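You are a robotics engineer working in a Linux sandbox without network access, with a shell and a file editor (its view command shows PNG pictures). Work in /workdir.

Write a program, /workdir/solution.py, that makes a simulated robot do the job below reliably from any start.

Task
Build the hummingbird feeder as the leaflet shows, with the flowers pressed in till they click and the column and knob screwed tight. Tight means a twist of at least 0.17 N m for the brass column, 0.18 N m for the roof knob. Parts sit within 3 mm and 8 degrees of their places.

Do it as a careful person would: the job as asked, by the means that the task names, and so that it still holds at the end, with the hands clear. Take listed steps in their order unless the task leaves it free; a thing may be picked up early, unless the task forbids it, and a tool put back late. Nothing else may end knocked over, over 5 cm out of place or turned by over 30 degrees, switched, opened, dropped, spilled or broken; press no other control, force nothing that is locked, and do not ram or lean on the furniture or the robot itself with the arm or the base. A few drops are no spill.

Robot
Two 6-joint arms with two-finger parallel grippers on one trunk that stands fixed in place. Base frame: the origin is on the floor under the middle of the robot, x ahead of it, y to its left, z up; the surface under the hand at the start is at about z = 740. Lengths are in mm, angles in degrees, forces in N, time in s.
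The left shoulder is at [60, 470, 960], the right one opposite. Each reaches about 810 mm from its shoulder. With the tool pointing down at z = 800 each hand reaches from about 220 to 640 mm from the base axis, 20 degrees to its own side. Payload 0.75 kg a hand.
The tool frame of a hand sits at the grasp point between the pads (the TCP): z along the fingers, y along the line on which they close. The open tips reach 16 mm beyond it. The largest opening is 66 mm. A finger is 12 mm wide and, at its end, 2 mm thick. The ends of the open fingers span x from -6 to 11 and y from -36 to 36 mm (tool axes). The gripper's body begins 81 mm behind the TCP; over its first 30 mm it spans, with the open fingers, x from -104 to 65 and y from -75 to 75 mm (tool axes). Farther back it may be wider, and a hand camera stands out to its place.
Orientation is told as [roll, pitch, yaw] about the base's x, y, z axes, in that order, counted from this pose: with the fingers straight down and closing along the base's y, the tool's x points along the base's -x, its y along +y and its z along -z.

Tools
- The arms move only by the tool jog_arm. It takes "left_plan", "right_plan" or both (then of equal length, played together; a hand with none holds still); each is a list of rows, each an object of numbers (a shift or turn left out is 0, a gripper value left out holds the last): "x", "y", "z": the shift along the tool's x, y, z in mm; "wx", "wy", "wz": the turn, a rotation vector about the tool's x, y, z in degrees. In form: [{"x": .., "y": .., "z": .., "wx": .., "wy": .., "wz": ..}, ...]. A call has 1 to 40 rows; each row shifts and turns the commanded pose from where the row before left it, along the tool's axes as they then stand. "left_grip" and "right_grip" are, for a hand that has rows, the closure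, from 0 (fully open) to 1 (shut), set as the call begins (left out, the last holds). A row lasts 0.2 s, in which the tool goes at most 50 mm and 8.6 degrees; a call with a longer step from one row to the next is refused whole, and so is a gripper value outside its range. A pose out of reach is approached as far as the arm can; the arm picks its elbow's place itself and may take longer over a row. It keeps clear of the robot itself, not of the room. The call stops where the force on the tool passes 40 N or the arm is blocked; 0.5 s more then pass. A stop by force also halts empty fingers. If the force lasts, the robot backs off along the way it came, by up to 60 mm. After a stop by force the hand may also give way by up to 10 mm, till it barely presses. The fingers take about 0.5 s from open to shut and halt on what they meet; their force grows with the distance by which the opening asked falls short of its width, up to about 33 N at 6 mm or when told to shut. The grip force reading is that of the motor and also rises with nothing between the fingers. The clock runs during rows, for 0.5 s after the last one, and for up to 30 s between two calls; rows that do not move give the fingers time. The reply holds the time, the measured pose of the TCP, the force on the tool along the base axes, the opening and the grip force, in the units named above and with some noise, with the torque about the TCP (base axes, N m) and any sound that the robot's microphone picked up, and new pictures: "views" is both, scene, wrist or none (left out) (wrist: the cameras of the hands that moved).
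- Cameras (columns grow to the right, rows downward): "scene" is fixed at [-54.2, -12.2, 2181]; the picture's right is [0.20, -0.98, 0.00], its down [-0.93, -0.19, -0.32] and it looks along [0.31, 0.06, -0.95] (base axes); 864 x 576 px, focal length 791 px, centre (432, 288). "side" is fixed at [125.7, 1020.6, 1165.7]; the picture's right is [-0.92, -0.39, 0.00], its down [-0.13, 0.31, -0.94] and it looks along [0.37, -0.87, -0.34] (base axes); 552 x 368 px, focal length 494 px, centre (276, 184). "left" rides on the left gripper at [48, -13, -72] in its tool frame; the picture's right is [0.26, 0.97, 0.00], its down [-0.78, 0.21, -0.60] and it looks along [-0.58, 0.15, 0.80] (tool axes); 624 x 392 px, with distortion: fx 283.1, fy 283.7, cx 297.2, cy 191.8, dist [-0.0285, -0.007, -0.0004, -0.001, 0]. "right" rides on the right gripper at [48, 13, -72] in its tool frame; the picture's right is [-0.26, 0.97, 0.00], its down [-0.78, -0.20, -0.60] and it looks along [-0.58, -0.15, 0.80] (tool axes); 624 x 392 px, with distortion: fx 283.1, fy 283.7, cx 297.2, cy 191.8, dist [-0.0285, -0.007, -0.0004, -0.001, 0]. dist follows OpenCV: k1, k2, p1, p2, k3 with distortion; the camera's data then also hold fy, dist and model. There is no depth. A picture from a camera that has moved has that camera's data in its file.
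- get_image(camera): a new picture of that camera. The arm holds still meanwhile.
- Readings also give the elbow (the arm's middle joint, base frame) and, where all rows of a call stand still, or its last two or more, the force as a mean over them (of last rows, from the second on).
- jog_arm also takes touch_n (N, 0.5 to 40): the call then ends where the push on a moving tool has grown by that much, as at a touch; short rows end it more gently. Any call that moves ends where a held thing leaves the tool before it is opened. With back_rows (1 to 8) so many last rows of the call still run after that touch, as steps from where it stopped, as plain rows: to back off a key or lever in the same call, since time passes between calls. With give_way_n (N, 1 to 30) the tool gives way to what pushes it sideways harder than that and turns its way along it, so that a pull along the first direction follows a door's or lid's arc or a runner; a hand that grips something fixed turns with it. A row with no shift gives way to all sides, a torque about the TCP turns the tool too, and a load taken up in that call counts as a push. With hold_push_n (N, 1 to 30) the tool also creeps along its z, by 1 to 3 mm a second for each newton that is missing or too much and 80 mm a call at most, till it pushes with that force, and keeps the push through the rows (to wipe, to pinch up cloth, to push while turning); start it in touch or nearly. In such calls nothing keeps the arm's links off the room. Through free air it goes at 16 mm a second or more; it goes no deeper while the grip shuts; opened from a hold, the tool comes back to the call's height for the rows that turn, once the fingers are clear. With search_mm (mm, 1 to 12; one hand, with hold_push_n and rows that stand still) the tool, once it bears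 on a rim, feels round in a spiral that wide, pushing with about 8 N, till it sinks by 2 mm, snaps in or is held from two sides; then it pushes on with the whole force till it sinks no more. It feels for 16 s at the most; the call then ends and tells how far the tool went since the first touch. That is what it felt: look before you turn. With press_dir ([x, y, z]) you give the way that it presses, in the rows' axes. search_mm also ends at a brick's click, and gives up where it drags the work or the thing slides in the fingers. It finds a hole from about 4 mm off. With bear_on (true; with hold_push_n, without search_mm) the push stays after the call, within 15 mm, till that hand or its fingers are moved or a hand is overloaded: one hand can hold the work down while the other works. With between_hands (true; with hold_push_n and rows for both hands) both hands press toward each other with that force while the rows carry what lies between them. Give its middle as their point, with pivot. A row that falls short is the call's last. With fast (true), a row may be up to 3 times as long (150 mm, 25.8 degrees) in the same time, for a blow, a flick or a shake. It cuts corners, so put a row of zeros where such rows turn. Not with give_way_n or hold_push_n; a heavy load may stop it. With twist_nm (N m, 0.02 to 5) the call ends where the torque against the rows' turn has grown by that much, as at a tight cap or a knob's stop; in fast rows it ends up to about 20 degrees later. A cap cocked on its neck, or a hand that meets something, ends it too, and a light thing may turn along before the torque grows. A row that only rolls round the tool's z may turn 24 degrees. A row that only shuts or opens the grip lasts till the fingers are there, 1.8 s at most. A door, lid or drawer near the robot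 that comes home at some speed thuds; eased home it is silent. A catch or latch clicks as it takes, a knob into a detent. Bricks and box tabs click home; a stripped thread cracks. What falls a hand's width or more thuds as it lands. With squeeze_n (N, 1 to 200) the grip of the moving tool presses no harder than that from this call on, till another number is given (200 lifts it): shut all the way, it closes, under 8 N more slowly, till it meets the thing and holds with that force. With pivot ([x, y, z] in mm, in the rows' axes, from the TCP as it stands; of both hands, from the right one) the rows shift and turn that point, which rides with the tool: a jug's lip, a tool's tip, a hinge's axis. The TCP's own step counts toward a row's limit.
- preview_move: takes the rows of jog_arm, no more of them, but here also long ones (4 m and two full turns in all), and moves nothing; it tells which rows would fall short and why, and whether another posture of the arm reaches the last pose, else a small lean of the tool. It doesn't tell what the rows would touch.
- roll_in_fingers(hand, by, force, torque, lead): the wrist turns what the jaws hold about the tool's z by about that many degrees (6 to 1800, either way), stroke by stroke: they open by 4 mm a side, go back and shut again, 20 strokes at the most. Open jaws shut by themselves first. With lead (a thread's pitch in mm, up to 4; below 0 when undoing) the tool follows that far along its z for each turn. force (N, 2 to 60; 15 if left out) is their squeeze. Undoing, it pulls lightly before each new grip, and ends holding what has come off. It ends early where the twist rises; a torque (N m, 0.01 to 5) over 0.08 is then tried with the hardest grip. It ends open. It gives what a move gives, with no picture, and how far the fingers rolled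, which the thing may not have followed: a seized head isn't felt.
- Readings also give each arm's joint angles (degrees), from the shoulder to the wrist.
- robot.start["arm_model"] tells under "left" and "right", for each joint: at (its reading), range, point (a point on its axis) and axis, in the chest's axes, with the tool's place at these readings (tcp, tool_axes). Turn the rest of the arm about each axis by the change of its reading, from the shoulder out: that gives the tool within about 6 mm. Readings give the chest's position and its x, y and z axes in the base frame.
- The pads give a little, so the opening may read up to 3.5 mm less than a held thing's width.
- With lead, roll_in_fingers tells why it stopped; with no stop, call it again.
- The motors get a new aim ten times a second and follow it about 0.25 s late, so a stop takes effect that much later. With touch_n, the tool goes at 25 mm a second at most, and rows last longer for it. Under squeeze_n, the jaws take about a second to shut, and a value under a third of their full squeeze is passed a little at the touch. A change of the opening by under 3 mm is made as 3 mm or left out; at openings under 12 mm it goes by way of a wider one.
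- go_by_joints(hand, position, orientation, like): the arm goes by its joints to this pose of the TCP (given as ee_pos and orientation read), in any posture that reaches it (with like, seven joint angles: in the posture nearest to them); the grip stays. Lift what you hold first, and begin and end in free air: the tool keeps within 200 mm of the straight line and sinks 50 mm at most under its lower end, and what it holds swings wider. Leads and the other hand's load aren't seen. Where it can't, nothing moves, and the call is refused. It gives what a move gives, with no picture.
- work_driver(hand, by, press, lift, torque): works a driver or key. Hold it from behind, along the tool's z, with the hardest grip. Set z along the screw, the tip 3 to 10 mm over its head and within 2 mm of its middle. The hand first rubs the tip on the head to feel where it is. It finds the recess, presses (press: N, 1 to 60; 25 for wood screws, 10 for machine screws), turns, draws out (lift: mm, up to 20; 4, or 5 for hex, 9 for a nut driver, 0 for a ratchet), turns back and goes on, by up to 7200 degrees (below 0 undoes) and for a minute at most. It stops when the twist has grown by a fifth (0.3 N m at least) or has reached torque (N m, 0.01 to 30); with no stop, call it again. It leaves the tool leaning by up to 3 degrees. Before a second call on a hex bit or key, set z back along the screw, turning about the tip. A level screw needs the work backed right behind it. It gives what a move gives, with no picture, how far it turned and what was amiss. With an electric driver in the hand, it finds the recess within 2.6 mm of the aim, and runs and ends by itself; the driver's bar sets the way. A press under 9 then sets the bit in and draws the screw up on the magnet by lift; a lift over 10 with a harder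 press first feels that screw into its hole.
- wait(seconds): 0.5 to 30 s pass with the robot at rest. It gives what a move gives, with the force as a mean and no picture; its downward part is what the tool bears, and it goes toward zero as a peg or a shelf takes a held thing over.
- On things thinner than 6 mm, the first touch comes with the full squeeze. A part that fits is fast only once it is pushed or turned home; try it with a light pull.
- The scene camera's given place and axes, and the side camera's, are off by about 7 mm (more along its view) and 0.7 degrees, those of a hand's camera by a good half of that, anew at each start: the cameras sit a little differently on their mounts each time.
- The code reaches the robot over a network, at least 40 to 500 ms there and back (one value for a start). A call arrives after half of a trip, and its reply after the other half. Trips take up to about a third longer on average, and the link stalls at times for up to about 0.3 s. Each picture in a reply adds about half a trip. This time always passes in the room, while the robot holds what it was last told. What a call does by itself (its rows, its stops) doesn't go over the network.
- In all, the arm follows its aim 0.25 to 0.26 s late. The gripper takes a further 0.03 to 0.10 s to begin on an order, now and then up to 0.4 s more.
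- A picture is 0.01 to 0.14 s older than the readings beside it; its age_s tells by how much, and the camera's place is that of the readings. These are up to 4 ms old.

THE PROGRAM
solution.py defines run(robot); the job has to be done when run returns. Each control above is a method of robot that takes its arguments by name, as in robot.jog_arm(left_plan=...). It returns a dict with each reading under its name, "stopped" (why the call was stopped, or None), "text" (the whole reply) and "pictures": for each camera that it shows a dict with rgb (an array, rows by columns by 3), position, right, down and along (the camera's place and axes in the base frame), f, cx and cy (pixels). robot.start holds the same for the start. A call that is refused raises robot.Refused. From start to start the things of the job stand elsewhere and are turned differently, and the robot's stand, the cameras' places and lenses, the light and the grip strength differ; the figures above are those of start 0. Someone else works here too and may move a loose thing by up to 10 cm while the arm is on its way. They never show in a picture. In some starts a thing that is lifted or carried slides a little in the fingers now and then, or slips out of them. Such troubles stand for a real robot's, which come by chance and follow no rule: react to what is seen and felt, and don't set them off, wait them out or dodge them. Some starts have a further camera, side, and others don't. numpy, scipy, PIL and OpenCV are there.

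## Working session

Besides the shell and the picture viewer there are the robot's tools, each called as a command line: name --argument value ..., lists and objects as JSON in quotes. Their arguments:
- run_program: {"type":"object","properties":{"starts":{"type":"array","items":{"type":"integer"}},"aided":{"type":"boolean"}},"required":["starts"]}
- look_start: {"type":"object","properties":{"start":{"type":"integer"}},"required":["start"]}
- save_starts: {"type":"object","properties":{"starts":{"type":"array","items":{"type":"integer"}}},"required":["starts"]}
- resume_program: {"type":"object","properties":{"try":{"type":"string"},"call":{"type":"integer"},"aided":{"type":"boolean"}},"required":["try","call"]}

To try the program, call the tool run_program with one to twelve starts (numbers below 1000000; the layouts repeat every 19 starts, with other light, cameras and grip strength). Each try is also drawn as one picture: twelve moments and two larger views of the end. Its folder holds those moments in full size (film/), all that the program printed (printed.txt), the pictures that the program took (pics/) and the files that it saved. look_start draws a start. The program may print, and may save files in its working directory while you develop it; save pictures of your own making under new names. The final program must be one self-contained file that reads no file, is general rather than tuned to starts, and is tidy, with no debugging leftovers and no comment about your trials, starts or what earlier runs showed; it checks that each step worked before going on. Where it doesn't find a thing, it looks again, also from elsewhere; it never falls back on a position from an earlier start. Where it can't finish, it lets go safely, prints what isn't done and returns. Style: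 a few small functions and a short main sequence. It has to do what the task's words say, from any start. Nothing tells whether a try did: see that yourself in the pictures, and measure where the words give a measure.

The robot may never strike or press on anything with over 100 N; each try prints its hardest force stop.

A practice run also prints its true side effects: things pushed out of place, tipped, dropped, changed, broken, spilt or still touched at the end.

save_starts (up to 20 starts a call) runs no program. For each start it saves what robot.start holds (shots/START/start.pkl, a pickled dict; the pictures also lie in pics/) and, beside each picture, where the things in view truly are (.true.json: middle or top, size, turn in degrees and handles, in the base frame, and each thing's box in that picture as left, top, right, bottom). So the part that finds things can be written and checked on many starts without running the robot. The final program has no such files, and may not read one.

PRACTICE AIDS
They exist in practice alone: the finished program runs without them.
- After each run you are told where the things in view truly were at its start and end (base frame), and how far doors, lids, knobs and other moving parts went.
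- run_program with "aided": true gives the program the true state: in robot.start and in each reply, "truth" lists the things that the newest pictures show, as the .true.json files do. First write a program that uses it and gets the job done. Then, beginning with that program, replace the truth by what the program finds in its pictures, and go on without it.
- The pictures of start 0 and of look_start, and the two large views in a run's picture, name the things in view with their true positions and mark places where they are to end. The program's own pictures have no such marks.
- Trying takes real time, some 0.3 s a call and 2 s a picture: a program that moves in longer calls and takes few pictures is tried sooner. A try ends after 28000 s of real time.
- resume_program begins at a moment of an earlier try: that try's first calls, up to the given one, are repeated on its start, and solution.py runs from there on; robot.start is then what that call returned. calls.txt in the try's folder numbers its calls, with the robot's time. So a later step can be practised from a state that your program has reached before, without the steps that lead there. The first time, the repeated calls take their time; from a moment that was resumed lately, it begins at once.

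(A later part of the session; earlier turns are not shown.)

```bash
cd /workdir && cat src/d_search.py src/e_paths.py
```

```text
from d_parts import *  # BUILD


# ---------------------------------------------------------------- finding things

CELL, STEP = 2.0, 3.0
XS, YS = np.arange(170, 720, CELL), np.arange(-700, 660, CELL)
RIM = 42  # cells that are left out at the grid's border


def likeness(rgb, colour):
    """How well colours agree with one, from 0 to 1, whatever the light."""
    rgb, colour = rgb + 8., colour + 8.
    total = rgb.sum(-1)
    off = ((rgb / total[..., None] - colour / colour.sum()) ** 2).sum(-1) / .06 ** 2 + (np.log(total / colour.sum()) / .5) ** 2
    return 1 / (1 + off / 2)


def layer(views, height):
    """Lays the views on a level plane: gives their mean colour, the edges that they agree on, and their number.

    An edge is a complex number with twice the angle of its normal.
    """
    count = colour = slope = np.float32(0)
    for view in views:
        H = view.lens @ inv(view.camera)[:3] @ [[0, CELL, XS[0]], [CELL, 0, YS[0]], [0, 0, TABLE + height], [0, 0, 1]]
        tone, seen = (cv2.warpPerspective(image, H, (len(YS), len(XS)), flags=cv2.INTER_LINEAR | cv2.WARP_INVERSE_MAP)
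                      for image in (view.tone, view.clear))
        seen[np.hypot(XS[:, None] - view.eye[0], YS - view.eye[1]) > 1.6 * (view.eye[2] - TABLE - height)] = 0
        change = cv2.merge([cv2.Sobel(tone, -1, 0, 1), cv2.Sobel(tone, -1, 1, 0)])
        strength = np.sqrt(cv2.blur(np.einsum('ijk,ijk->ij', change, change), (3, 3)) + 600)
        count, colour, slope = count + seen, colour + tone * seen[..., None] * np.sqrt(view.arm.balance), slope + change * (seen / strength)[..., None]
    share = 1 / np.maximum(count, 1).astype(np.float32)[..., None]
    return (colour * share) ** 2 / 255, (((slope[..., :3] + 1j * slope[..., 3:]) * share) ** 2).sum(2), count


def gather(stack, points, weights):
    """The weighted mean of a stack of layers at some points, for every place of these points' origin on the grid."""
    total = 0
    for (x, y, z), weight in zip(points, weights):
        i, j, k = RIM + round(x / CELL), RIM + round(y / CELL), int(np.clip(round((z - TABLE) / STEP), 0, len(stack) - 1))
        total = total + weight * stack[k][i:i + len(XS) - 2 * RIM, j:j + len(YS) - 2 * RIM]
    return total.real / len(points)


def fitness(kind, T, edges, colours):
    """How well a part's outline from above and its colour fit the layers, with the part at every cell of the grid."""
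    eye = apply(inv(T), 1e5 * UP)
    lines = np.concatenate([solid.edges(eye) for solid in kind.solids])
    level = (np.abs(lines[:, 3:] @ T[2, :3]) < .7) & (apply(T, lines[:, :3])[:, 2] < TABLE + 45)
    lines = lines[level & ~hidden(kind.solids, lines[:, :3], eye)]
    lines, core = lines[::1 + len(lines) // 70], kind.core[kind.core[:, 2] < 80][::1 + len(kind.core) // 20]
    along = (lines[:, 3:] @ T[:2, :3].T @ [1, -1j]).astype(np.complex64)
    around = ring(min(80, max(kind.radius, kind.height / 3) + 9), TABLE + 8, 12)
    return (gather(edges, apply(T, lines[:, :3]), -along ** 2)
            + gather(colours, apply(T, core), [1.2] * len(core)) - gather(colours, around, [1] * 12))


def guesses(kind, layers, height, count, taken):
    """Likely places of a part that aren't taken, some for each way it can lie; for each place, the poses to try there."""
    edges, colours = [edges for colour, edges, n in layers], [likeness(colour, kind.colour).astype(np.float32) for colour, edges, n in layers]
    groups = [[lift(rise) @ kind.resting(tilt, yaw) for rise in ((0, 8) if kind.small else (0,))
               for yaw in np.arange(0, 360 if tilt % 180 else 360 / (kind.sides or 360), 15)] for tilt in kind.tilts]
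    scores = [np.array([fitness(kind, T, edges, colours) for T in poses]) for poses in groups]
    cells = np.stack(np.meshgrid(XS[RIM:-RIM], YS[RIM:-RIM], height, indexing='ij'), -1)[:, :, 0]

    def tries(near):
        options = [(score[near].max(), pose(cells[near][score[near].argmax()]) @ T) for score, T in zip(np.concatenate(scores), sum(groups, []))]
        return [T for score, T in sorted(options, key=first, reverse=True)]

    def places(best):
        for _ in range(60):
            distance = norm(cells - cells.reshape(-1, 3)[best.argmax()], axis=2)
            best[distance < kind.radius + 6] = -1
            yield tries(distance < 13)

    for score in scores:
        yield from itertools.islice((poses for poses in places(score.max(0)) if not clash(Part(kind, poses[0]), taken())), count)


def colours_at(points, views):
    return np.concatenate([(sample(view.rgb, view.project(points)[None])[0] * view.arm.balance)[view.sees(points)] for view in views] + [[UP]])


def colour_match(kind, T, views):
    """How well the views show a part's colour at this pose. A flower's red heart tells it from things of pale wood."""
    seen = colours_at(apply(T, kind.core), views)
    match = np.max([likeness(seen, kind.colour + sheen) for sheen in kind.sheens], 0).mean()
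    if kind is FLOWER and lean(T) < 30:
        red, green, blue = colours_at(apply(T, ring(2.8, kind.height, 6)), views).T
        match *= np.interp(np.median((red - green) / (np.abs(red - blue) + 25)), (.3, .39), (.3, 1))
    return match


def convincing(score, least, kind, T, views):
    """Whether a fit is good, or else fair and of the right colour."""
    return score > .62 or score > least and colour_match(kind, T, views) > .12


def showing(views, kind, T):
    core = apply(T, kind.core)
    return [view for view in views if view.sees(core).any() and norm(view.eye - T[:3, 3]) < 480 and hidden(view.screen, core, view.eye).mean() < .5]


def confirm(kind, T, views):
    """Fits a part to the views that show it; gives how well its edges and its colour agree, and its pose."""
    views, rock = showing(views, kind, T), 3 if kind.small or lean(T) > 2 else .5
    contrast, move = scan(kind.solids, T, views, shifts(8))
    score, T = fit(kind.solids, move @ T, pose(apply(move @ T, UP * kind.height / 2)), views, [3, 3, 2, rock, rock, 7])
    return score * np.sqrt(min(1, colour_match(kind, T, views) / .45) * min(1, contrast / (.2 if kind.small else .1))), T


def refit(kind, T, pivot, view, axes, spread, tips=(0,)):
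    """Fits a part that may have shifted along two axes of a pivot, and tipped about its y axis; gives the score and the pose."""
    starts = []
    for yaw, tip in itertools.product((0, 15, -15, 30) if kind.sides > 4 else (0,), tips):
        guess, tipped = T @ spin('z', yaw), pivot @ spin('y', tip) @ inv(pivot)
        contrast, move = scan(kind.solids, tipped @ guess, [view], pivot @ shifts(7, axes) @ inv(pivot))
        starts.append((contrast - abs(tip) / 600, guess, twist(inv(pivot) @ move @ tipped @ pivot)))
    fits = []
    for _, guess, start in [(0, T, 0)] + sorted(starts, key=first)[-5:]:
        score, found = fit(kind.solids, guess, pivot, [view], spread, start=start)
        fits.append((score - .015 * norm(twist(inv(pivot) @ found @ inv(guess) @ pivot) / spread), score, found))
    return max(fits, key=first)[1:]


def clash(part, others):
    """Whether a part would lie in the same place as one of the others."""
    inner = [apply(thing.pose, np.r_[thing.kind.core, np.outer(np.linspace(.1, .9, 7), UP * thing.kind.height)]) for thing in (part, *others)]
    return any(cKDTree(points).query(inner[0])[0].min() < 8 or norm(part.middle() - other.middle()) < other.kind.radius
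               for other, points in zip(others, inner[1:]))


def identify(kind, poses, views):
    """The best fit from any of these poses, with its score."""
    views = showing(views, kind, poses[0])
    scans = sorted(((score, move @ T) for T in poses for score, move in [scan(kind.solids, T, views, shifts(10))]), key=first)
    best = max((confirm(kind, T, views) for score, T in scans[-4:]), key=first)
    for turn in [share / kind.sides for share in (120, 32) if kind.sides]:
        best = max([best] + [confirm(kind, best[1] @ spin('z', side * turn), views) for side in (-1, 1)], key=first)
    return best


def propped(kind, T):
    """Poses of a large part that lies about at T, but on top of something."""
    tilted = [kind.resting(tilt, yaw) @ spin('z', -yaw) for tilt in (6, 12, 18, 24) for yaw in range(0, 360, 30)]
    level = [lift(rise) @ kind.resting(0, 0) for rise in (10, 19, 28)]
    return [pose([*T[:2, 3], 0]) @ P @ spin('z', bearing(T[:, 0]) + turn) for P in tilted + level for turn in (0, 30, 60)[:kind.sides or 1]]


def search(kinds, views, known=(), height=0, least=lambda part: .52):
    """Finds parts of these kinds that lie at this height over the table, away from the known parts."""
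    masked, found = [without(view, known) for view in views], list(known)
    layers = [layer(masked, height + rise) for rise in np.arange(0, 46, STEP)]
    search.options = []  # DEV
    for kind in dict.fromkeys(kinds):
        options, wanted = [], kinds.count(kind)
        for poses in guesses(kind, layers, height, 2 + wanted, lambda: found + [Part(kind, T) for score, T in options]):
            options.append(identify(kind, poses, views))
            if sum(score > .65 for score, T in options) >= wanted:
                break
        if options and not kind.small and max(map(first, options)) < .6:
            options += [identify(kind, propped(kind, T), views) for score, T in sorted(options, key=first)[-2:]]
        search.options += [(score, Part(kind, T)) for score, T in options]  # DEV
        for score, T in sorted(options, key=first, reverse=True):
            if wanted and score > least(Part(kind, T)) and not clash(Part(kind, T), found):
                found.append(Part(kind, T))
                found[-1].score = score  # DEV
                wanted -= 1
    return found[len(known):]


def without(view, parts):
    """The view with these parts covered up."""
    clear = view.clear.copy()
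    for part, solid in ((part, solid) for part in parts for solid in part.kind.solids):
        pixels = view.project(apply(part.pose, solid.skin))
        if np.abs(pixels).max() < 2000:
            cv2.fillConvexPoly(clear, cv2.convexHull(pixels.astype(np.int32)), 0)
    view = copy.copy(view)
    view.clear = cv2.erode(clear, np.ones((7, 7)))
    return view


def clutter(views, parts):
    """Points on whatever else stands on the table: edges that the views agree on, and patches of strong colour."""
    views, heights = [without(view, parts) for view in views], np.arange(-9, 100, STEP)
    strength = np.array([np.abs(cv2.blur(edges.real, (3, 3)) + 1j * cv2.blur(edges.imag, (3, 3))) * (count > 2.5) - 1 / np.maximum(count, 1)
                         for colour, edges, count in (layer(views, height) for height in heights)], np.float32)
    colour, edges, count = layer(views, 8)
    vivid = np.ptp(colour, axis=2) * (count > 1.5)
    vivid = cv2.morphologyEx(np.uint8(vivid > 42 + np.percentile(vivid[count > 3.5], 35)), cv2.MORPH_OPEN, np.ones((4, 4)))
    k, i, j = np.nonzero((strength > .25) & (strength >= maximum_filter(strength, (9, 1, 1))))
    points, strength, votes = np.c_[XS[i], YS[j], TABLE + heights[k]], strength[k, i, j], 0
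    kept = (heights[k] > 12) & (cv2.distanceTransform(1 - vivid, cv2.DIST_L2, 3)[i, j] * CELL < heights[k] - 12)
    for view in views:
        u, v = np.clip(view.project(points), 0, view.size - 1).astype(int).T
        best = np.zeros_like(view.clear)
        np.maximum.at(best, (v, u), strength)
        votes = votes + view.clear[v, u] * np.where(strength > .85 * cv2.dilate(best, np.ones((3, 3)))[v, u], 1, -1.5)
    points, (i, j) = points[kept & (votes >= 3)], np.nonzero(vivid[::2, ::2])
    return np.r_[points[cKDTree(points).query_ball_point(points, 7, return_length=True) >= 7], np.c_[XS[2 * i], YS[2 * j], 0 * i + TABLE + 7]]
from d_search import *  # BUILD


# ---------------------------------------------------------------- finding a way

USUAL = np.array([0, 0, 90, 0, 60, 0])
CRUISE = 800.0  # the loose parts are lower than this


def heading(arm, point, tilt=0.0, swing=0.0, roll=0.0):
    """The tool at a point: tilted from straight down to point away from the shoulder, swung sideways, rolled about itself."""
    point = np.array(point, float)
    return pose(point) @ spin('z', bearing(point - arm.shoulder) + swing) @ spin('y', -tilt) @ DOWN @ spin('z', roll + swing)


def facing(arm, point, distance, *angles):
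    """The pose from which the hand's camera sees a point well."""
    return heading(arm, point, *angles) @ pose([.3 * distance, 0, -distance])


def steady(q):
    """Whether the wrist is well away from being straight and from the shoulder's axis, where small moves take large turns."""
    wrist = apply(forward(0 * UP, q), -HAND * UP)
    return q[4] > 15 and abs(q[3]) < 100 and norm(wrist[:2]) > 110


def strain(arm, T):
    """How awkward a pose is for an arm: 0 if it is easy, infinite if it is out of reach."""
    spare = arm.reach_left(T)
    if spare < 7 or T[2, 2] > -.3:
        return np.inf
    q = arm.solve(T, USUAL)
    if (q < LOWEST).any() or (q > HIGHEST).any() or not steady(q):
        return np.inf
    return max(0, 45 - spare) ** 2 / 60 + max(0, 35 - q[4]) + max(0, abs(q[5]) - 60) / 10 + max(0, abs(q[3]) - 45) / 10


class Room:
    """What a moving hand has to keep away from."""

    def __init__(self, job, arm, but=None):
        self.arm, self.wall, self.floor, self.failed = arm, job.wall, job.floor, job.failed
        self.things = cKDTree(np.concatenate([job.clutter] + [part.points() for part in job.loose + job.built if part not in (arm.load, arm.other.load, but)]))
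        self.partner = cKDTree(arm.other.points(arm.other.q))

    def gap(self, points, most=60):
        return min(most, self.things.query(points, distance_upper_bound=most)[0].min())

    def wall_gap(self, points):
        """The room left to the leaflets, which lean back, and to the robot's stand."""
        x, z = points[:, 0], points[:, 2]
        return min((self.wall + .25 * (z - TABLE) - x).min(), np.maximum(x - 200, z - 880).min())

    def gaps(self, points):
        """The room left to the things, the other arm, the floor of this move and the walls."""
        return np.array([self.gap(points), min(90, self.partner.query(points, distance_upper_bound=90)[0].min()) - 25,
                         points[:, 2].min() - self.floor, self.wall_gap(points)])

    def hardship(self, T, width, above):
        """How awkward and how cramped it is for the hand to come down to a pose, and whether that has failed before."""
        cost = strain(self.arm, T)
        if cost == np.inf:
            return cost
        tips, body = apply(T, fingers(width)), self.arm.points(self.arm.solve(T, USUAL), whole=False)
        swept = np.concatenate([body] + [apply(P, BODY) for P in (T @ lift(-60), lift(above) @ T)])
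        near = [min(self.gap(points, 26), points[:, 2].min() - TABLE + spare) for points, spare in ((tips, 9), (swept, 5))]
        return (max(cost, strain(self.arm, lift(above) @ T)) + 1.5 * max(0, 11 - near[0]) ** 2 + .2 * max(0, 26 - near[1]) ** 2
                + .2 * max(0, 10 - self.wall_gap(body)) ** 2 + 25 * sum(norm((T - F) * [70, 70, 70, 1]) < 25 for F in self.failed))

    def raised(self, T, height, pull):
        """A pose at this height over T, drawn toward the shoulder as far as the reach demands and by `pull` more."""
        T = lift(max(0, height - T[2, 3])) @ T
        wrist = T[:3, 3] - HAND * T[:3, 2] - self.arm.shoulder
        excess = norm(wrist[:2]) - np.sqrt((STRETCH - 15) ** 2 - wrist[2] ** 2)
        return pose(-unit(wrist * [1, 1, 0]) * (max(0, excess) + pull)) @ T

    def way(self, goal):
        """Joint angles that lead from where the arm is to a pose."""
        arm, start, found = self.arm, self.arm.tool(), []
        if arm.reach_left(goal) < 0 or goal[2, 2] > -.2:
            raise NoWay(f'the {arm.side} hand does not reach that far')
        end = arm.solve(goal, USUAL)
        if self.gap(arm.points(end, whole=False)) < 7:
            raise NoWay(f'no room for the {arm.side} hand')
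        ends = np.minimum(self.gaps(arm.points(arm.q)), self.gaps(arm.points(end))) - 2
        for pulls, height in itertools.product(((0, 0), (0, 80), (80, 0), (90, 90), (180, 180)), (0, 880, 940, 1000, 1060, 1120)):
            over = [self.raised(T, height, pull) for T, pull in zip((start, goal), pulls)]
            stops = [arm.q, arm.solve(over[0]), arm.solve(over[1], end), end]
            if (height or any(pulls)) and not all(map(steady, stops[1:3])):
                continue
            path = [q for a, b in zip(stops, stops[1:]) for q in np.linspace(a, b, 2 + int(np.abs((b - a) * [1, 1, 1, .5, .5, .4]).max() / 3))[1:]]
            away = [min(norm((arm.tool(q) - T)[:3, 3]) for T in (start, goal)) for q in path]
            enough = np.minimum(25, ends + np.outer(np.minimum(np.array(away) / 6, 16), [1, 0, 0, 0]))
            found.append(((np.array([self.gaps(arm.points(q)) for q in path]) - enough).min(), path))
            if found[-1][0] >= 0:
                break
        spare, path = max(found, key=first)
        if spare < -10:
            raise NoWay(f'no free way for the {arm.side} hand')
        return path


# ---------------------------------------------------------------- choosing grasps and places

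TILTS = np.arange(-180, 180, 5)
RELAY = 40  # the cost of putting a part down to grip it anew


def turned(T, sides):
    return [T @ spin('z', angle) for angle in np.arange(0, 360, 360 / (sides or 24))]


def facets(kind, T):
    """A part's frame, turned about its axis in all the ways in which the fingers can close along y."""
    if kind.lying and 25 < lean(T) < 160:
        return turned(T @ spin('z', bearing(T[2, :2])), 2)
    return [T @ spin('z', angle) for angle in kind.faces]


def lane(job, sites):
    """The foot's way from where it is to each of these sites."""
    now = job.foot.pose[:2, 3]
    return now + np.linspace(0, 1, 15)[:, None, None] * (sites - now)


def leeway(job, kind, spots, sites):
    """How much farther than needed a part at these spots is from the feeder at these sites, and from its way there."""
    to_site, to_lane = norm(spots - sites, axis=1), norm(spots - lane(job, sites), axis=2)
    size = max(kind.radius, kind.height / 2)
    needed = {MOAT: 105, SPACER: 110, PERCH: 146}.get(kind, 130 if kind.small else kind.radius + 86)
    return np.minimum(to_site - needed, to_lane.min(0) + 1 - np.minimum(size + 72, np.maximum(to_lane[0], size + 60)))


def building_site(job):
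    """Where the feeder is best built: both hands reach it, one of them from straight above, and little is in the way."""
    sites = np.array([job.foot.pose[:2, 3], *itertools.product(np.arange(job.edge + 65, job.wall - 75, 5), range(-200, 201, 5))])
    far = np.array([norm(sites - arm.shoulder[:2], axis=1) for arm in job.arms])
    room = cKDTree(job.clutter[:, :2]).query(lane(job, sites))[0]
    cost = (np.maximum(0, far.min(0) - 512) ** 2 / 8 + np.maximum(0, far.max(0) - 630) ** 2 / 100
            + norm((sites - sites[0]) * [5 if job.covered() else 1, 1], axis=1) / 10 + 3 * np.maximum(0, np.minimum(72, room[0]) - room.min(0)) ** 2)
    for part in job.beside():
        spare = leeway(job, part.kind, part.middle()[:2], sites)
        cost += np.where(spare < 0, 20 - 3 * spare if job.covered() else 20 if part.kind is FLOWER else 30, np.maximum(0, 15 - spare) / 2)
    print('  site', sites[0], '->', sites[cost.argmin()], far[:, cost.argmin()].round(), cost.min().round(), 'room', room[:, cost.argmin()].min().round())  # DEV
    return sites[cost.argmin()]


def free_places(job, part, tilt, step):
    """Poses in which a part can be put down at this tilt: for every step of its turn, two near each arm."""
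    kind, places = part.kind, []
    others = cKDTree(np.concatenate([job.clutter] + [other.points() for other in job.loose + job.built if other is not part])[:, :2])
    spots = np.array(list(itertools.product(np.arange(job.edge, job.wall, 10), range(-450, 451, 10))))
    for T in (kind.resting(tilt, yaw) for yaw in range(0, 360, step)):
        axis = spots[:, None] + apply(T, np.outer([.15, .5, .85], kind.height * UP))[:, :2]
        room = np.min([others.query(axis)[0], axis[..., 0] - job.edge + 8, job.wall - axis[..., 0] - 10], axis=(0, 2)) - kind.radius
        room = np.minimum(room, leeway(job, kind, spots, job.site[None]) + 5)
        for arm in job.arms:
            merit = np.minimum(room, 50) - norm(spots - job.site, axis=1) / 12 - np.maximum(0, norm(spots - arm.shoulder[:2], axis=1) - 500) / 4
            merit[room < 12] = -np.inf
            for _ in range(2 if tilt else 3):
                if merit.max() > -np.inf:
                    places.append(pose([*spots[merit.argmax()], 0]) @ T)
                    merit[norm(spots - spots[merit.argmax()], axis=1) < 80] = -np.inf
    return places


def rests(job, part, tilts):
    """Ways to put a part down at these tilts, each given as the frames in which it can be gripped there."""
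    return [facets(part.kind, T) if tilt else turned(T, 12) for tilt in tilts for T in free_places(job, part, tilt, 45 if tilt else 360)]


def plan(job, part, goals, above, preference=lambda tilts: abs(tilts) / 5):
    """The arm to take a part with, the tool's poses for taking it and for delivering it, and whether that is at one of the goals.

    If no grasp serves well both where the part lies and at a goal, it is first brought to a free place on the table.
    """
    kind, rooms = part.kind, [Room(job, arm, but=part) for arm in job.arms]

    def costs(frames, above):
        table = np.array([[[room.hardship(F @ part.grasp(tilt), part.width + 9, above) for F in frames] for tilt in TILTS] for room in rooms])
        return table.min(2), np.array(frames)[table.argmin(2)]

    (here, frames), (there, ends) = costs(facets(kind, part.pose), 40), costs(goals, above)
    there += preference(TILTS)
    routes = [(here + there, ends)]
    if (here + there).min() > here.min() + there.min() + RELAY and part in job.loose:
        stops = [costs(rest, 35) for rest in rests(job, part, {0, kind.lying * (lean(part.pose) > 25)})]
        onward = [(cost + there).min() for cost, stop in stops]
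        onward = [min([last] + [(cost + other).min() + RELAY + rest for (other, _), rest in zip(stops, onward)]) for (cost, _), last in zip(stops, onward)]
        routes += [(here + cost + RELAY + rest, stop) for (cost, stop), rest in zip(stops, onward)]
    total, goals = min(routes, key=lambda route: route[0].min())
    best = np.unravel_index(total.argmin(), total.shape)
    if total[best] > 400:
        raise Trouble(f'no way to grasp the {kind.name}')
    arm, grasp = job.arms[best[0]], part.grasp(TILTS[best[1]])
    print('  plan', kind.name, arm.side, 'tilt', TILTS[best[1]], 'final' if goals is ends else 'RELAY', goals[best][:3, 3].round(), 'cost %.0f here %.0f' % (total[best], here[best]))  # DEV
    return arm, frames[best] @ grasp, goals[best] @ grasp, goals is ends


def vantages(job, arm, point, distance, tilts, side):
    """The best poses from which this arm looks at a point, swung about so far to one side, with the hand clear of everything."""
    room, options = Room(job, arm), []
    for tilt, swing, back in itertools.product(tilts, range(-60, 61, 15), (0, 40, 90, 160, 250)):
        T = facing(arm, point, distance + back, tilt, swing, -swing)
        if strain(arm, T) < np.inf:
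            options.append((strain(arm, T) + (swing - side) ** 2 / 80 + back / 3 + 2 * max(0, 30 - room.gaps(arm.points(arm.solve(T, USUAL))).min()), T))
    return [T for cost, T in sorted(options, key=first)[:6]]
```

```bash
cd /workdir && cat src/f_job.py
```

```text
from e_paths import *  # BUILD


# ---------------------------------------------------------------- knowing where things are

SURVEY = [((400, -30), 20, 0, 0), ((490, 70), 27, 28, 55), ((340, 110), 20, -90, -60), ((400, 200), 18, 75, 100), ((520, 260), 27, -22, -30),
          ((350, 330), -10, 0, -100), ((450, 400), 24, -65, 40), ((500, 500), 21, 45, -45), ((360, 500), -8, 0, 10)]


class Job:
    """The arms, and what is known of the table: the parts, loose or built into the feeder, and what else stands there."""

    def __init__(self, robot):
        self.robot = robot
        self.arms = left, right = Arm(robot, 'left'), Arm(robot, 'right')
        left.other, right.other = right, left
        self.loose, self.built, self.clutter = [], [], np.zeros((1, 3))
        self.foot = self.busy = None  # busy is the part that was last reached for
        self.site = np.zeros(2)
        self.edge, self.wall, self.floor = 300.0, 590.0, 915.0
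        self.slot = []  # where the busy part is to go: poses up its post or hole and on top of that, in the foot's frame
        self.flowers = []  # the poses of those that have clicked, in the cover's frame
        self.failed = []  # poses of the tool from which a step went wrong

    def travel(self, arm, T, **options):
        for _ in range(3):
            if np.abs(arm.sag()).max() > 1.7:
                print('  rebase', arm.side, arm.sag().round(1))  # DEV
                arm.aim = arm.q + arm.slack
            arm.follow(Room(self, arm).way(T), **options)
            if norm(arm.miss(T)[:3]) < 25:
                return
            print('  travel miss', arm.miss(T).round())  # DEV
        raise Trouble(f'the {arm.side} hand did not get there')

    def park(self, arm):
        T = heading(arm, (330, .9 * arm.shoulder[1], 1020))
        if norm(arm.miss(T)) > 40:
            self.travel(arm, T)

    def look_at(self, arm, point, distance, tilts, side=0):
        """A view of a point from this arm, in a list that is empty if it can't get there."""
        for T in vantages(self, arm, point, distance, tilts, side):
            with contextlib.suppress(NoWay):
                self.travel(arm, T)
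                return [arm.look()]
        print('  no view from', arm.side)  # DEV
        return []

    def watch(self, arm, point):
        """Views of a point from two sides."""
        return [view for side in (-45, 45) for view in self.look_at(arm, point, 120, [45, 55], side)]

    def survey(self, offset=0):
        """Views of the whole table."""
        views = []
        for arm in self.arms:
            self.park(arm.other)
            side = np.sign(arm.shoulder[1])
            for (x, y), tilt, swing, roll in SURVEY:
                T = facing(arm, (x - offset, side * (y + offset), TABLE), 270, tilt, side * swing, side * roll)
                while Room(self, arm).gap(apply(T, fingers(OPEN))) < 30:
                    T = T @ lift(-20)
                self.travel(arm, T)
                views.append(arm.look())
        return views

    def take_stock(self, views):
        """Finds all the parts, and sets the heights so that they stand on the table."""
        parts = search(KINDS, views)
        if len(parts) < len(KINDS):
            return False
        sag = np.median([part.pose[2, 3] for part in parts if part.kind.radius > 30]) - TABLE
        for arm in self.arms:
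            arm.errors[14] -= sag
        for view in views:
            view.locate()
        for part in parts:
            part.pose = lift(-sag) @ part.pose
        self.foot, self.built, self.loose = parts[0], parts[:1], parts[1:]
        self.clutter, self.floor = clutter(views, parts), CRUISE
        self.edge = min(part.middle()[0] for part in parts) - 20
        self.wall = max(part.points()[:, 0].max() for part in parts) + 20
        return True

    def covered(self):
        """Whether the parts leave no place to grip the post."""
        return len(self.built) > 3

    def on_site(self):
        """Whether the foot stands where the feeder is to be built, and while it can be turned, with a corner of its post ahead."""
        return norm(self.foot.pose[:2, 3] - self.site) < 12 and (self.covered() or abs(wrap(bearing(self.foot.pose[:, 0]) - 45, 90)) < 20)

    def beside(self):
        """The loose parts other than those that rest on the feeder."""
        return [part for part in self.loose if norm((part.middle() - self.foot.middle())[:2]) > FOOT.radius + 2]

    def badly_placed(self):
        """Whether the feeder has got too far from the shoulders, or too near to a loose part."""
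        here = self.foot.pose[:2, 3]
        near, far = sorted(norm(here - arm.shoulder[:2]) for arm in self.arms)
        cramped = any(leeway(self, part.kind, part.middle()[:2], here[None]) < -22 for part in self.beside())
        return cramped or near > (534 if self.covered() else 526) or far > 710

    def next_part(self, kind):
        """The loose part of this kind that is nearest to the feeder."""
        return min((part for part in self.loose if part.kind is kind), key=lambda part: norm(part.middle() - self.foot.middle()))

    def line_up(self, shift=HERE):
        """Sets the feeder's parts upright on one axis, each at its level; gives them as one shape."""
        x, y = (shift @ self.foot.pose)[:2, 3]
        for part in self.built:
            part.pose = pose([x, y, TABLE + part.level], bearing((shift @ part.pose)[:, 0]) * UP)
        return [Placed(solid, part.pose) for part in self.built for solid in part.kind.solids]

    def track(self, views, play=1.0, reach=7):
        """Corrects the poses of the feeder's parts and of the load, as the hand of the first view sees them; gives their scores.

        The unknowns are the load's slip, the feeder's move, the error of each further view, and each part's play on the post.
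        """
        arm, count = views[0].arm, len(self.built)
        load = [(arm.load.kind.solids, views[0].tool @ arm.hold)] if arm.load else []
        tools = [view.tool if view.arm is arm else view.other_hand[1] for view in views]
        feeder = self.line_up(scan(self.line_up(), HERE, views, shifts(reach), load)[1])
        axis = lift(self.built[-1].level) @ pose(self.foot.pose[:3, 3])

        def place(x):
            (slip, *moves), own = x[:-4 * count].reshape(-1, 6), x[-4 * count:].reshape(-1, 4)
            whole, *errors = (axis @ untwist(move) @ inv(axis) for move in moves)
            poses = [whole @ part.pose @ pose(play[:3], spin('z', play[3])[:3, :3]) for part, play in zip(self.built, own)]
            holds = [PAD @ untwist(slip) @ inv(PAD) @ arm.hold for _ in load]
            return [[error @ T for T in poses + [tool @ hold for hold in holds]] for error, tool in zip([HERE] + errors, tools)]

        def solve(x, *moves):
            start = x + np.concatenate([np.zeros(6), *map(twist, moves), np.zeros(4 * count)])
            return adjust([part.kind.solids for part in self.built] + [solids for solids, T in load], views, place, spread, start=start)

        spread = ([1, .4, 1, .5, 1.5, .5] + [3, 3, 1.5, .2, .2, 1.5] + [2, 2, 1.5, .25, .25, .25] * len(views[1:])
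                  + [.25, .25, .3, 6] + [.25, .25, .3, 2.5] * (count - 1))
        spread[-2] = play
        fits = [solve(0, *[HERE] * len(views))]
        if views[1:]:
            fits.append(solve(0, HERE, *(scan(feeder, HERE, [view], sideways(view, 6), load)[1] for view in views[1:])))
        if views[1:] and load:
            x = max(fits, key=first)[2]
            off = scan(load[0][0], [poses[-1] for poses in place(x)[1:]], views[1:], shifts(6, (0, 1, 2)))[1]
            fits.append(solve(x, inv(off), *[off] * len(views[1:])))
        _, scores, x = max(fits, key=first)
        print('  track', np.round([f[0] for f in fits], 2), x[6:12], 'other', *[x[6 * k + 6:6 * k + 9] for k in range(1, len(views))], 'hold', x[:6] if load else '', 'top', x[-4:].round(1), scores)  # DEV
        if scores[:count].max() < .44:
            raise Trouble('the feeder is not where it was')
        x[3 - 4 * count] = 0  # the post's edges tell little about the foot's turn
        poses = place(x)[0]
        for part, T in zip(self.built, poses):
            part.pose = T
        if load:
            arm.hold = inv(views[0].tool) @ poses[-1]
        return scores

    def track_turned(self, views):
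        """The same, after the topmost part has been turned."""
        self.line_up()
        top = self.built[-1]
        if top.kind.sides > 4:
            yaws = turned(top.pose, 4 * top.kind.sides)[:4]
            top.pose = max((fit(top.kind.solids, T, T, views[:1], [1.5, 1.5, 1.5, .2, .2, 6]) for T in yaws), key=first)[1]
        return self.track(views, play=2)

    def check_top(self, views):
        """Makes sure that the topmost part is at its level."""
        score, top = self.track_turned(views)[-1], self.built[-1]
        print('  top', round(score, 2), round(colour_match(top.kind, top.pose, views), 2), (top.pose[2, 3] - self.foot.pose[2, 3] - top.level).round(1))  # DEV
        if not convincing(score, .3, top.kind, top.pose, views) or top.pose[2, 3] - self.foot.pose[2, 3] - top.level > 3:
            raise Trouble(f'the {top.kind.name} does not sit at its place')

    def add(self, part, level, views):
        """Counts a part as built in, if it is seen to be at its level."""
        self.built.append(part)
        part.level = level
        try:
            self.check_top(views)
        except Trouble:
            self.built.pop()
            raise
        self.loose.remove(part)

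    def engaged(self, T):
        """Whether the busy part, at this pose, is on its post or in its hole."""
        return any(norm((self.foot.pose @ place - T)[:3, 3]) < 4.5 for place in self.slot[:-1]) and lean(T) < 15

    def views_round(self, point, distance, angles):
        """Views of a point from each arm that is near enough, at these tilts and swings."""
        views = []
        for arm in self.arms:
            if not arm.load and (arm.other.load or norm((point - arm.shoulder)[:2]) < 760):
                self.park(arm.other)
                views += [view for tilt, side in angles for view in self.look_at(arm, point, distance, [tilt, tilt + 10], side)]
        if not views:
            raise Trouble('no hand gets a view')
        return views

    def find_feeder(self):
        """Looks for the feeder round where it was."""
        views, solids = self.views_round(self.foot.middle(), 230, [(35, -25), (35, 25)]), self.line_up()
        near = [pose([x, y, 0]) for x, y in itertools.product(range(-120, 121, 24), repeat=2)]
        near = sorted(((score, shift @ T) for T in near for score, shift in [scan(solids, T, views, shifts(15))]), key=first)[-3:]
        axis = self.foot.pose
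        score, shift = max((fit(solids, T @ axis @ spin('z', yaw) @ inv(axis), T @ axis, views, [5, 5, .1, .1, .1, 8], sigmas=(5, 4, 3, 2, 1.5, 1, 1))
                            for score, T in near for yaw in range(-30, 31, 15)), key=first)
        print('  found feeder', (shift @ axis)[:3, 3], twist(shift)[5].round(), round(score, 2))  # DEV
        if score > .35 and np.abs(twist(inv(axis) @ shift @ axis)).max() > 6:
            self.line_up(shift)
        self.track(views)

    def doubt(self, part):
        """The score that a find has to reach: more where something stood all along that may look like it."""
        free = min(cKDTree(self.clutter[:, :2]).query(part.middle()[:2])[0], self.wall + 20 - part.middle()[0])
        return np.interp(free, (4, 12), (.6, .4 if part.kind.small else .52))

    def spot(self, part, views):
        """The pose of a part in these views, if they show it: where it was, in its slot, on the table, or astray on the cover."""
        for view in views:
            view.screen = self.line_up()
        score, T = max((confirm(part.kind, T, views) for T in [part.pose] + [self.foot.pose @ T for T in self.slot]), key=first)
        print('  as expected?', round(score, 2), T[:3, 3])  # DEV
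        if score > (.45 if self.engaged(T) else .55):
            return T
        others = [other for other in self.loose if other is not part and part.kind.small]
        found = search([part.kind], views, others + self.built, least=self.doubt)
        print('  table', [(round(s, 2), p.middle().round()) for s, p in search.options])  # DEV
        cover = next((other for other in self.built if other.kind.name == 'cover'), None)
        if cover and part.kind.small and not found:
            flowers = [Part(FLOWER, cover.pose @ seat) for seat in self.flowers]
            found = [stray for stray in search([part.kind], views, others + flowers, cover.level + 5, lambda stray: .48)
                     if norm((stray.middle() - cover.middle())[:2]) < cover.kind.radius]
        print('  found', [(p.kind.name, p.pose[:3, 3], round(lean(p.pose)), round(p.score, 2)) for p in found],)  # DEV
        return lift(max(0, TABLE - 1 - found[0].points()[:, 2].min())) @ found[0].pose if found else None

    def find(self, part):
        """Looks for a part round where it was last, round the feeder, and all over the table."""
        places = [part.middle()] * int(norm((part.middle() - self.foot.middle())[:2]) > 60) + [self.built[-1].middle()]
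        close = (self.views_round(place, 200, [(0, 0), (30, -45), (30, 45)]) for place in places)
        for views in itertools.chain(close, map(self.survey, (0, 20))):
            self.shots = views  # DEV
            T = self.spot(part, views)
            if T is not None:
                part.pose = T
                return
        raise Trouble(f'the {part.kind.name} is nowhere to be seen')
```

```bash
cd /workdir && cat src/g_steps.py src/h_build.py
```

```text
from f_job import *  # BUILD


# ---------------------------------------------------------------- handling parts

def nearest(poses, T):
    """The pose that is turned most like T."""
    return min(poses, key=lambda other: norm((other - T)[:3, :3]))


def look_closely(job, arm, part):
    view, kind = arm.look(), part.kind
    if part in job.built:
        return job.track([view])
    score, T = refit(kind, part.pose, pose(part.middle()), view, (0, 1), [4, 4, .7, .5, .5, 5])
    print('  seen', twist(inv(part.pose) @ T), round(score, 2), round(colour_match(kind, T, [view]), 2))  # DEV
    if not convincing(score, .45, kind, T, [view]):
        raise Trouble(f'the {kind.name} is not where it was')
    part.pose = T


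def reach_for(job, arm, part, T):
    """Looks at a part from close by, and brings the open fingers round it, at about the pose T; gives that pose as corrected."""
    job.busy, facet = part, max(facets(part.kind, part.pose), key=lambda F: F[:3, 1] @ T[:3, 1])
    back = next((back for back in (65, 50, 40) if strain(arm, T @ lift(-back)) < np.inf), 30)
    job.park(arm.other)
    job.failed.append(T)
    job.travel(arm, T @ lift(-back), opening=OPEN)
    look_closely(job, arm, part)
    T = nearest(facets(part.kind, part.pose), facet) @ inv(facet) @ T
    roomy = part.kind.small and not part.handle and Room(job, arm, but=part).gap(apply(T, fingers(part.width + 20))) > 8
    arm.move(T @ lift(-12 - back / 2), opening=part.width + (20 if roomy else 9))
    for back, across, height in ((25, 1.5, 4), (14, 1.5, 4), (0, .8, 1.5)):
        arm.move(T @ lift(-back), step=6)
        if norm(arm.settle(T @ lift(-back), across, height)) > 6:
            raise Trouble(f'something keeps the fingers from the {part.kind.name}')
    return T


def take_hold(job, arm, part, T):
    """Grips a part; gives its pose in the tool's frame, as it was meant to be."""
    T = reach_for(job, arm, part, T)
    if part.kind.small:
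        arm.grip(0, squeeze=5)
        print('  touched', arm.width, arm.reply[arm.side + '_finger_force'])  # DEV
    arm.grip(0)
    print('  gripped', arm.width, arm.miss(T)[:3], arm.reply[arm.side + '_finger_force'])  # DEV
    hold = inv(T) @ part.pose
    arm.load, arm.hold, arm.latched = part, untwist(twist(inv(arm.tool()) @ T) * [1, 0, 1, 0, 1, 0]) @ hold, False
    check_width(arm)
    job.failed.pop()
    return hold


def check_width(arm):
    if not -5.5 < arm.width - arm.load.width < 3.5:
        raise Trouble(f'the {arm.load.kind.name} is not in the fingers')


def check_hold(arm, least=.28):
    """Looks at how the load sits in the fingers; gives that view."""
    check_width(arm)
    view, pad = arm.look(), arm.tool() @ PAD
    score, T = refit(arm.load.kind, arm.tool() @ arm.hold, pad, view, (0, 2), [2, .6, 2, .5, 3, .5], tips=range(-32, 33, 8))
    print('  hold', twist(inv(pad) @ T @ inv(arm.hold) @ PAD), round(score, 2), arm.width)  # DEV
    if score < least:
        raise Trouble(f'the {arm.load.kind.name} has shifted in the fingers')
    arm.hold = inv(arm.tool()) @ T
    return view


def withdraw(arm):
    arm.move(arm.tool() @ lift(-min(45, arm.reach_left(arm.tool()) * 1.8)), step=15)
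    arm.grip(OPEN)


def release(arm):
    """Opens the fingers a little, and draws them back."""
    if arm.load:
        arm.load.pose, arm.load = arm.tool() @ arm.hold, None
    arm.grip(arm.width + 11)
    withdraw(arm)


def peck(arm, T, depth):
    """Sets the load down lightly at T; gives the height at which it came to rest. If it didn't sink this deep, it is raised again."""
    arm.settle(lift(4) @ T, .6, tries=4)
    hover = arm.aim
    arm.move(lift(-2) @ T, step=2)
    heights = [arm.miss(T)[2]]
    log = [arm.miss(T)[:3].round(1)]  # DEV
    while heights[-1] > -depth and (len(heights) < 4 or heights[-2] - heights[-1] > .7) and arm.force()[2] < 14:
        arm.press(2.5)
        heights.append(arm.miss(T)[2])
        log.append(arm.miss(T)[:3].round(1))  # DEV
    print('   peck', *log, arm.force())  # DEV
    check_width(arm)
    if heights[-1] > -depth:
        arm.steer(hover + arm.yielding(4 * UP))
    return heights[-1]


def feel_in(arm, seat, entry):
    """Pecks in a spiral at the height of an entry over the tool's last pose; tells whether the load went in."""
    T, depth, rise = lift(entry) @ seat, min(6.5, entry - 2), 0
    arm.move(lift(6) @ T, step=4)
    for k in range(10):
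        height = peck(arm, pose(.5 * k ** .5 * spin('z', 137.5 * k)[:3, 0] + rise * UP) @ T, depth)
        rise += max(0, height)
        if height <= -depth or rise > 8:
            break
    return height <= -depth


def set_down(job, arm, goal):
    """Puts the load on the table."""
    part = arm.load
    job.travel(arm, lift(35) @ goal @ inv(arm.hold))
    check_hold(arm, least=0)
    T = goal @ inv(arm.hold)
    arm.settle(lift(8) @ T, 1.2, 3)
    for height in (2, -1, -4):
        arm.move(lift(height) @ T, step=2)
        if arm.miss(T)[2] > height + 2:
            break
    print('  set down', arm.miss(T), arm.force())  # DEV
    release(arm)
    part.pose = lift(goal[2, 3] - part.pose[2, 3]) @ part.pose


def put_aside(job, arm):
    """Puts the load down on a free place, or back where it was."""
    kind, room = arm.load.kind, Room(job, arm)
    places = [T for tilt in {0, kind.lying} for T in free_places(job, arm.load, tilt, 20 if tilt else 360)]
    goals = [arm.load.pose] + [goal for T in places for goal in turned(T, 12)]
    set_down(job, arm, min(goals, key=lambda goal: room.hardship(goal @ inv(arm.hold), arm.width + 10, 35)))


def pick_up(job, part, goals, above):
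    """Lifts a part; gives the arm, where to bring it, and whether that is one of the goals."""
    arm, T, end, final = plan(job, part, goals, above)
    goal = end @ take_hold(job, arm, part, T)
    arm.move(lift(45) @ arm.tool())
    check_width(arm)
    return arm, goal, final


def pull_free(job, part):
    """Slides the lying column by its stud away from anything that leaves no room for a finger."""
    room, failures = Room(job, job.arms[0], but=part), sum(norm(T[:3, 3] - part.middle()) < 35 for T in job.failed)
    if room.gap(apply(part.pose, [part.grip * UP])) > 25 + 4 * failures:
        return
    shifts = [shift for shift in ring(30, 0, 12) if shift[0] > min(0, job.edge + 15 - part.middle()[0])]
    shift = max(shifts, key=lambda shift: sum(room.gap(part.points() + share * shift) for share in (.3, .6, 1)))
    print('  pull free', room.gap(apply(part.pose, [part.grip * UP])), shift)  # DEV
    with part.held_at(73, 7):
        arm, T, _, _ = plan(job, part, facets(COLUMN, part.pose), 10)
        take_hold(job, arm, part, T)
        T = pose(shift) @ arm.tool()
        arm.move(T, step=3)
        arm.settle(T, 3, 3, tries=3)
        release(arm)


def fetch(job, part, goals, above):
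    """Takes a part so that it can be brought to one of the goals; gives the arm and that goal."""
    if part.kind is COLUMN and lean(part.pose) > 45:
        pull_free(job, part)
    for _ in range(5):
        upturned = part.upturned
        arm, goal, final = pick_up(job, part, sum(rests(job, part, [100]), []) if upturned else goals, 35 if upturned else above)
        if final and not upturned:
            return arm, goal
        set_down(job, arm, goal)
        if upturned:
            job.find(part)
    raise Trouble(f'the {part.kind.name} does not come to hand')


def insert(job, part, base, seats, entries):
    """Brings a part over one of some seats on a part of the feeder, and gets it in at each height where they meet.

    Gives the arm and the seat.
    """
    if job.engaged(part.pose):
        arm, T, _, _ = plan(job, part, [part.pose], 10)
        take_hold(job, arm, part, T)
        return arm, nearest(seats, inv(base.pose) @ part.pose)
    arm, goal = fetch(job, part, [lift(8) @ base.pose @ seat for seat in seats], entries[-1] + 28)
    seat = nearest(seats, inv(base.pose) @ goal)
    job.slot = [inv(job.foot.pose) @ base.pose @ lift(height) @ seat for height in [*range(0, entries[-1] - 4, 5), entries[-1]]]
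    job.travel(arm, lift(entries[-1] + 36) @ base.pose @ seat @ inv(arm.hold))
    for yaw in (0, 4, -4):
        views = [check_hold(arm)] + job.watch(arm.other, (base.pose @ seat)[:3, 3] + (entries[-1] + 10) * UP)
        job.shots = views  # DEV
        job.track(views)
        seat = nearest(seats, inv(base.pose) @ arm.tool() @ arm.hold) @ spin('z', yaw * (part.kind.sides == 4))
        T = base.pose @ seat @ inv(arm.hold)
        arm.settle(lift(entries[-1] + 28) @ T, 1.2, 4)
        if all(feel_in(arm, T, entry) for entry in entries):
            return arm, seat
        arm.move(lift(entries[-1] + 36) @ T, step=5)
    raise Trouble(f'the {part.kind.name} does not go in')


def drag(arm, goal):
    """Slides what the hand grips over the table."""
    for _ in range(40):
        miss = -arm.miss(goal @ inv(arm.hold))
        print('   drag', miss.round(1), arm.force(), arm.width)  # DEV
        if norm(miss[:2]) < 4 and abs(miss[5]) < 3:
            break
        check_width(arm)
        share = min(.8, 25 / norm(miss[:2]), 12 / abs(miss[5]))
        arm.push([*miss[:2] * share, min(0, miss[2] + 2) / 2], miss[5] * share * UP, step=4)
    arm.slack = np.zeros(6)
    arm.push(arm.tool()[:3, 3] - arm.tool(arm.aim)[:3, 3] + 5 * UP, step=5)


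def slide_by_post(job):
    """Slides the foot, which is too heavy to carry, to its site, with a corner of the post ahead."""
    arm, T, end, _ = plan(job, job.foot, facets(FOOT, pose([*job.site, TABLE], 45 * UP)), 10, lambda tilts: abs(tilts - 30))
    goal = end @ take_hold(job, arm, job.foot, T)
    start = arm.tool()
    for _ in range(12):
        if arm.force()[2] < -8 or arm.miss(start)[2] > 2:
            break
        arm.push(4 * UP)
    drag(arm, goal)
    return arm


def wire_grasp(job, perch, shift):
    """The arm and the tool's pose for moving the feeder by its perch ring, as nearly in line with the shift as can be."""
    options = []
    for room in (Room(job, arm, but=perch) for arm in job.arms):
        for angle, tilt, roll in itertools.product((angle for angle in range(0, 360, 15) if angle % 90), (36, 42, 50), (-90, 90)):
            F = perch.pose @ spin('z', angle)
            T = F @ pose([-75.4, 0, 3]) @ spin('y', -tilt) @ DOWN @ spin('z', roll) @ inv(PAD)
            askew = wrap(bearing(F[:, 0]) - bearing(shift), 180) ** 2 / 10 + 20 * (F[:3, 0] @ shift > 0)
            options.append((room.hardship(T, 15, 0) + strain(room.arm, T @ lift(-50)) + strain(room.arm, pose(shift) @ T) + askew, room.arm, T))
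    cost, arm, T = min(options, key=first)
    print('  wire grasp', arm.side, round(cost), 'tilt', round(180 - lean(T)), 'heading', round(bearing(T[:, 2])), 'shift', shift, round(bearing(shift)), arm.solve(T, USUAL).round())  # DEV
    if cost > 400:
        raise Trouble('no way to grasp the perch ring')
    return arm, T


def slide_by_ring(job):
    """Slides the feeder some way toward its site, once the parts cover the post."""
    perch, shift = job.built[3], np.r_[job.site - job.foot.pose[:2, 3], 0]
    shift /= 1 + norm(shift) // 60
    arm, T = wire_grasp(job, perch, shift)
    with perch.held_at(3, 6):
        take_hold(job, arm, perch, T)
        drag(arm, pose(shift) @ perch.pose)
    return arm


def slide(job):
    """Slides the feeder toward its site, and sees where it has got to."""
    arm = slide_by_ring(job) if job.covered() else slide_by_post(job)
    job.line_up(arm.tool() @ arm.hold @ inv(arm.load.pose))
    arm.load = None
    release(arm)
    job.track([arm.look()] + job.look_at(arm.other, apply(job.foot.pose, 130 * UP), 120, [40]), reach=30)
from g_steps import *  # BUILD


# ---------------------------------------------------------------- the steps of the leaflet

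PITCH = 1.25
TIGHT = .36  # N m as read, of which the wrist's friction takes a part


def look_round(job):
    for offset in (0, 20, -15):
        views = job.survey(offset)
        if calibrate(job.arms, views) and job.take_stock(views):
            job.views = views  # DEV
            return
    raise Trouble('not all parts were found')


def place_foot(job):
    """Clears a site at which a hand can screw from straight above, and slides the foot there with all that is on it."""
    job.site = building_site(job)
    for part in job.beside():
        if not job.covered() and leeway(job, part.kind, part.middle()[:2], job.site[None]) < 0:
            goals = sum(rests(job, part, [part.kind.lying * (lean(part.pose) > 25)]), [])
            set_down(job, *fetch(job, part, goals, 35))
    for _ in range(5):
        if job.on_site():
            return
        slide(job)
    raise Trouble('the foot is not at its site')


def put_on(job, kind, level, entries=(STUD, POST)):
    """Lowers a part with a hole to its level, past the heights at which it meets a stud or the post."""
    part = job.next_part(kind)
    arm, seat = insert(job, part, job.foot, turned(lift(level), 4 * (kind.sides == 4)), [round(entry - level) for entry in entries])
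    T = job.foot.pose @ seat @ inv(arm.hold)
    T, height = pose([*arm.miss(T)[:2], 0]) @ T, arm.miss(T)[2]
    body = apply(inv(arm.hold), BODY)
    low = max(1, STUD + 6 - level - body[norm(body[:, :2], axis=1) < 20, 2].min(initial=999))
    for height in np.linspace(height, low, 2 + int(abs(height - low) / 25))[1:]:
        arm.move(lift(height) @ T, step=5)
    print('  lowered', round(low), arm.miss(T), arm.force())  # DEV
    release(arm)
    job.add(part, level, [arm.look(), arm.other.look()])


def press_in(job, port):
    """Presses a flower into a port of the cover until it clicks."""
    part, cover = job.next_part(FLOWER), job.built[-1]
    arm, seat = insert(job, part, cover, turned(pose([*port, -7]), 0), [12])
    lead = arm.aim - arm.q
    T = arm.tool()  # DEV
    try:
        for _ in range(14):
            if not arm.latched:
                check_width(arm)
                arm.press(3.5)
                print('   press', arm.miss(T)[:3], arm.force())  # DEV
        arm.steer(arm.q + lead + arm.yielding(-2 * UP))
        print('   eased', arm.miss(T)[:3], arm.force())  # DEV
        release(arm)
    finally:
        if arm.latched:
            job.loose.remove(part)
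            job.flowers.append(seat)
            cover.kind = cover.kind.with_flower(port)
    if not arm.latched:
        raise Trouble('the flower does not click')


def wound_back(arm, part):
    """The tool's pose on a part's axis from which the wrist has half a turn ahead of it."""
    grasps = [F @ part.grasp(0) @ pose([PAD[0, 3], 0, 0]) for F in facets(part.kind, part.pose)]
    return min(grasps, key=lambda T: abs(arm.solve(T, USUAL)[5] + 90))


def tighten(arm):
    """Turns on in small steps with the hardest grip; tells whether it is tight. The whole feeder may turn before TIGHT is read."""
    arm.grip(0)
    twists = [0, 0, 0]
    while len(twists) < 36 and np.mean(twists[-3:]) < TIGHT:
        arm.roll(3)
        twists.append(arm.twist())
    print('   tighten', np.round(twists[3:], 2))  # DEV
    return len(twists) < 36 or np.mean(twists[-6:]) > .75 * TIGHT


def screw_down(job, level):
    """Screws the topmost part down to its level, half a turn at a time, and tightens it."""
    part, snug = job.built[-1], False
    arm = min(job.arms, key=lambda arm: norm(part.pose[:2, 3] - arm.shoulder[:2]))
    reach_for(job, arm, part, wound_back(arm, part))
    for _ in range(24):
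        start, tight = arm.q[5], snug and tighten(arm)
        if not snug:
            arm.grip(0, squeeze=12)
            arm.roll(180, twist_nm=.12)
        print('   stroke', (arm.q[5] - start).round(), (arm.tool() @ lift(8))[:3, 3] - part.pose[:3, 3], arm.width, arm.twist().round(2))  # DEV
        snug = bool(arm.reply['stopped']) or arm.twist() > .15
        part.level = max(level, part.level - PITCH * (arm.q[5] - start) / 360)
        arm.grip(part.width + 11)
        if tight:
            withdraw(arm)
            part.level = level
            return job.check_top([arm.look()] + job.look_at(arm.other, part.middle(), 120, [45, 55]))
        arm.roll(-90 - arm.q[5])
        job.track_turned([arm.look()])
        arm.settle(wound_back(arm, part), 1, 2, tries=4)
    raise Trouble(f'the {part.kind.name} does not get tight')


STEPS = [('foot', place_foot), ('ant moat', put_on, MOAT, 18), ('spacer', put_on, SPACER, 52), ('perch ring', put_on, PERCH, 86),
         ('basin', put_on, BASIN, 106), ('cover', put_on, COVER, 134), *[('flower', press_in, port) for port in PORTS],
         ('column', put_on, COLUMN, 160, [STUD]), ('screwing the column', screw_down, 154), ('roof', put_on, ROOF, 192, [221]),
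         ('knob', put_on, KNOB, 233, [238]), ('screwing the knob', screw_down, 226)]


# ---------------------------------------------------------------- the main sequence

def back_off(job):
    """Takes both hands out of the way, letting go of what is in the feeder."""
    for arm in job.arms:
        if arm.load and (arm.load in job.built or arm.width < arm.load.width - 6 or job.engaged(arm.tool() @ arm.hold)):
            arm.load = None
        if not arm.load and arm.tool()[2, 3] < TABLE + 270:
            (release if arm.squeezing() else withdraw)(arm)
        arm.move(lift(np.clip(TABLE + 290 - arm.tool()[2, 3], 0, 60)) @ arm.tool(), step=10, opening=None if arm.load else OPEN)


def empty_hands(job):
    for arm in job.arms:
        if arm.load:
            job.park(arm.other)
            put_aside(job, arm)


def attempt(job, step, *details):
    """Does a step; after trouble, looks where things are now and tries again."""
    job.slot, loose = [], len(job.loose)
    for tries in range(10):
        try:
            if tries:
                back_off(job)
                job.find_feeder()
                empty_hands(job)
                if job.busy in job.loose:
                    job.find(job.busy)
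            if step is not place_foot and tries < 5 and job.badly_placed():
                place_foot(job)
            return step(job, *details)
        except MISHAPS as trouble:
            print('Trouble:', trouble)
            print('TROUBLE at call', job.robot.n, '' if isinstance(trouble, Trouble) else __import__('traceback').format_exc())  # DEV
            if len(job.loose) < loose:
                return attempt(job, back_off)
    raise Trouble('this step keeps going wrong')


def clear_hands(job):
    for _ in range(4):
        try:
            back_off(job)
            empty_hands(job)
            for arm in job.arms:
                job.park(arm)
            return
        except MISHAPS as trouble:
            print('Trouble:', trouble)


def run(robot):
    job, steps = Job(robot), list(STEPS)
    try:
        look_round(job)
        save(job, 'survey')  # DEV
        while steps:
            attempt(job, *steps[0][1:])
            steps.pop(0)
            save(job, len(STEPS) - len(steps))  # DEV
        print('The feeder is built.')
    except MISHAPS as trouble:
        print(f'Giving up, as {trouble}. Not done:', ', '.join(step[0] for step in steps))
    clear_hands(job)
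```

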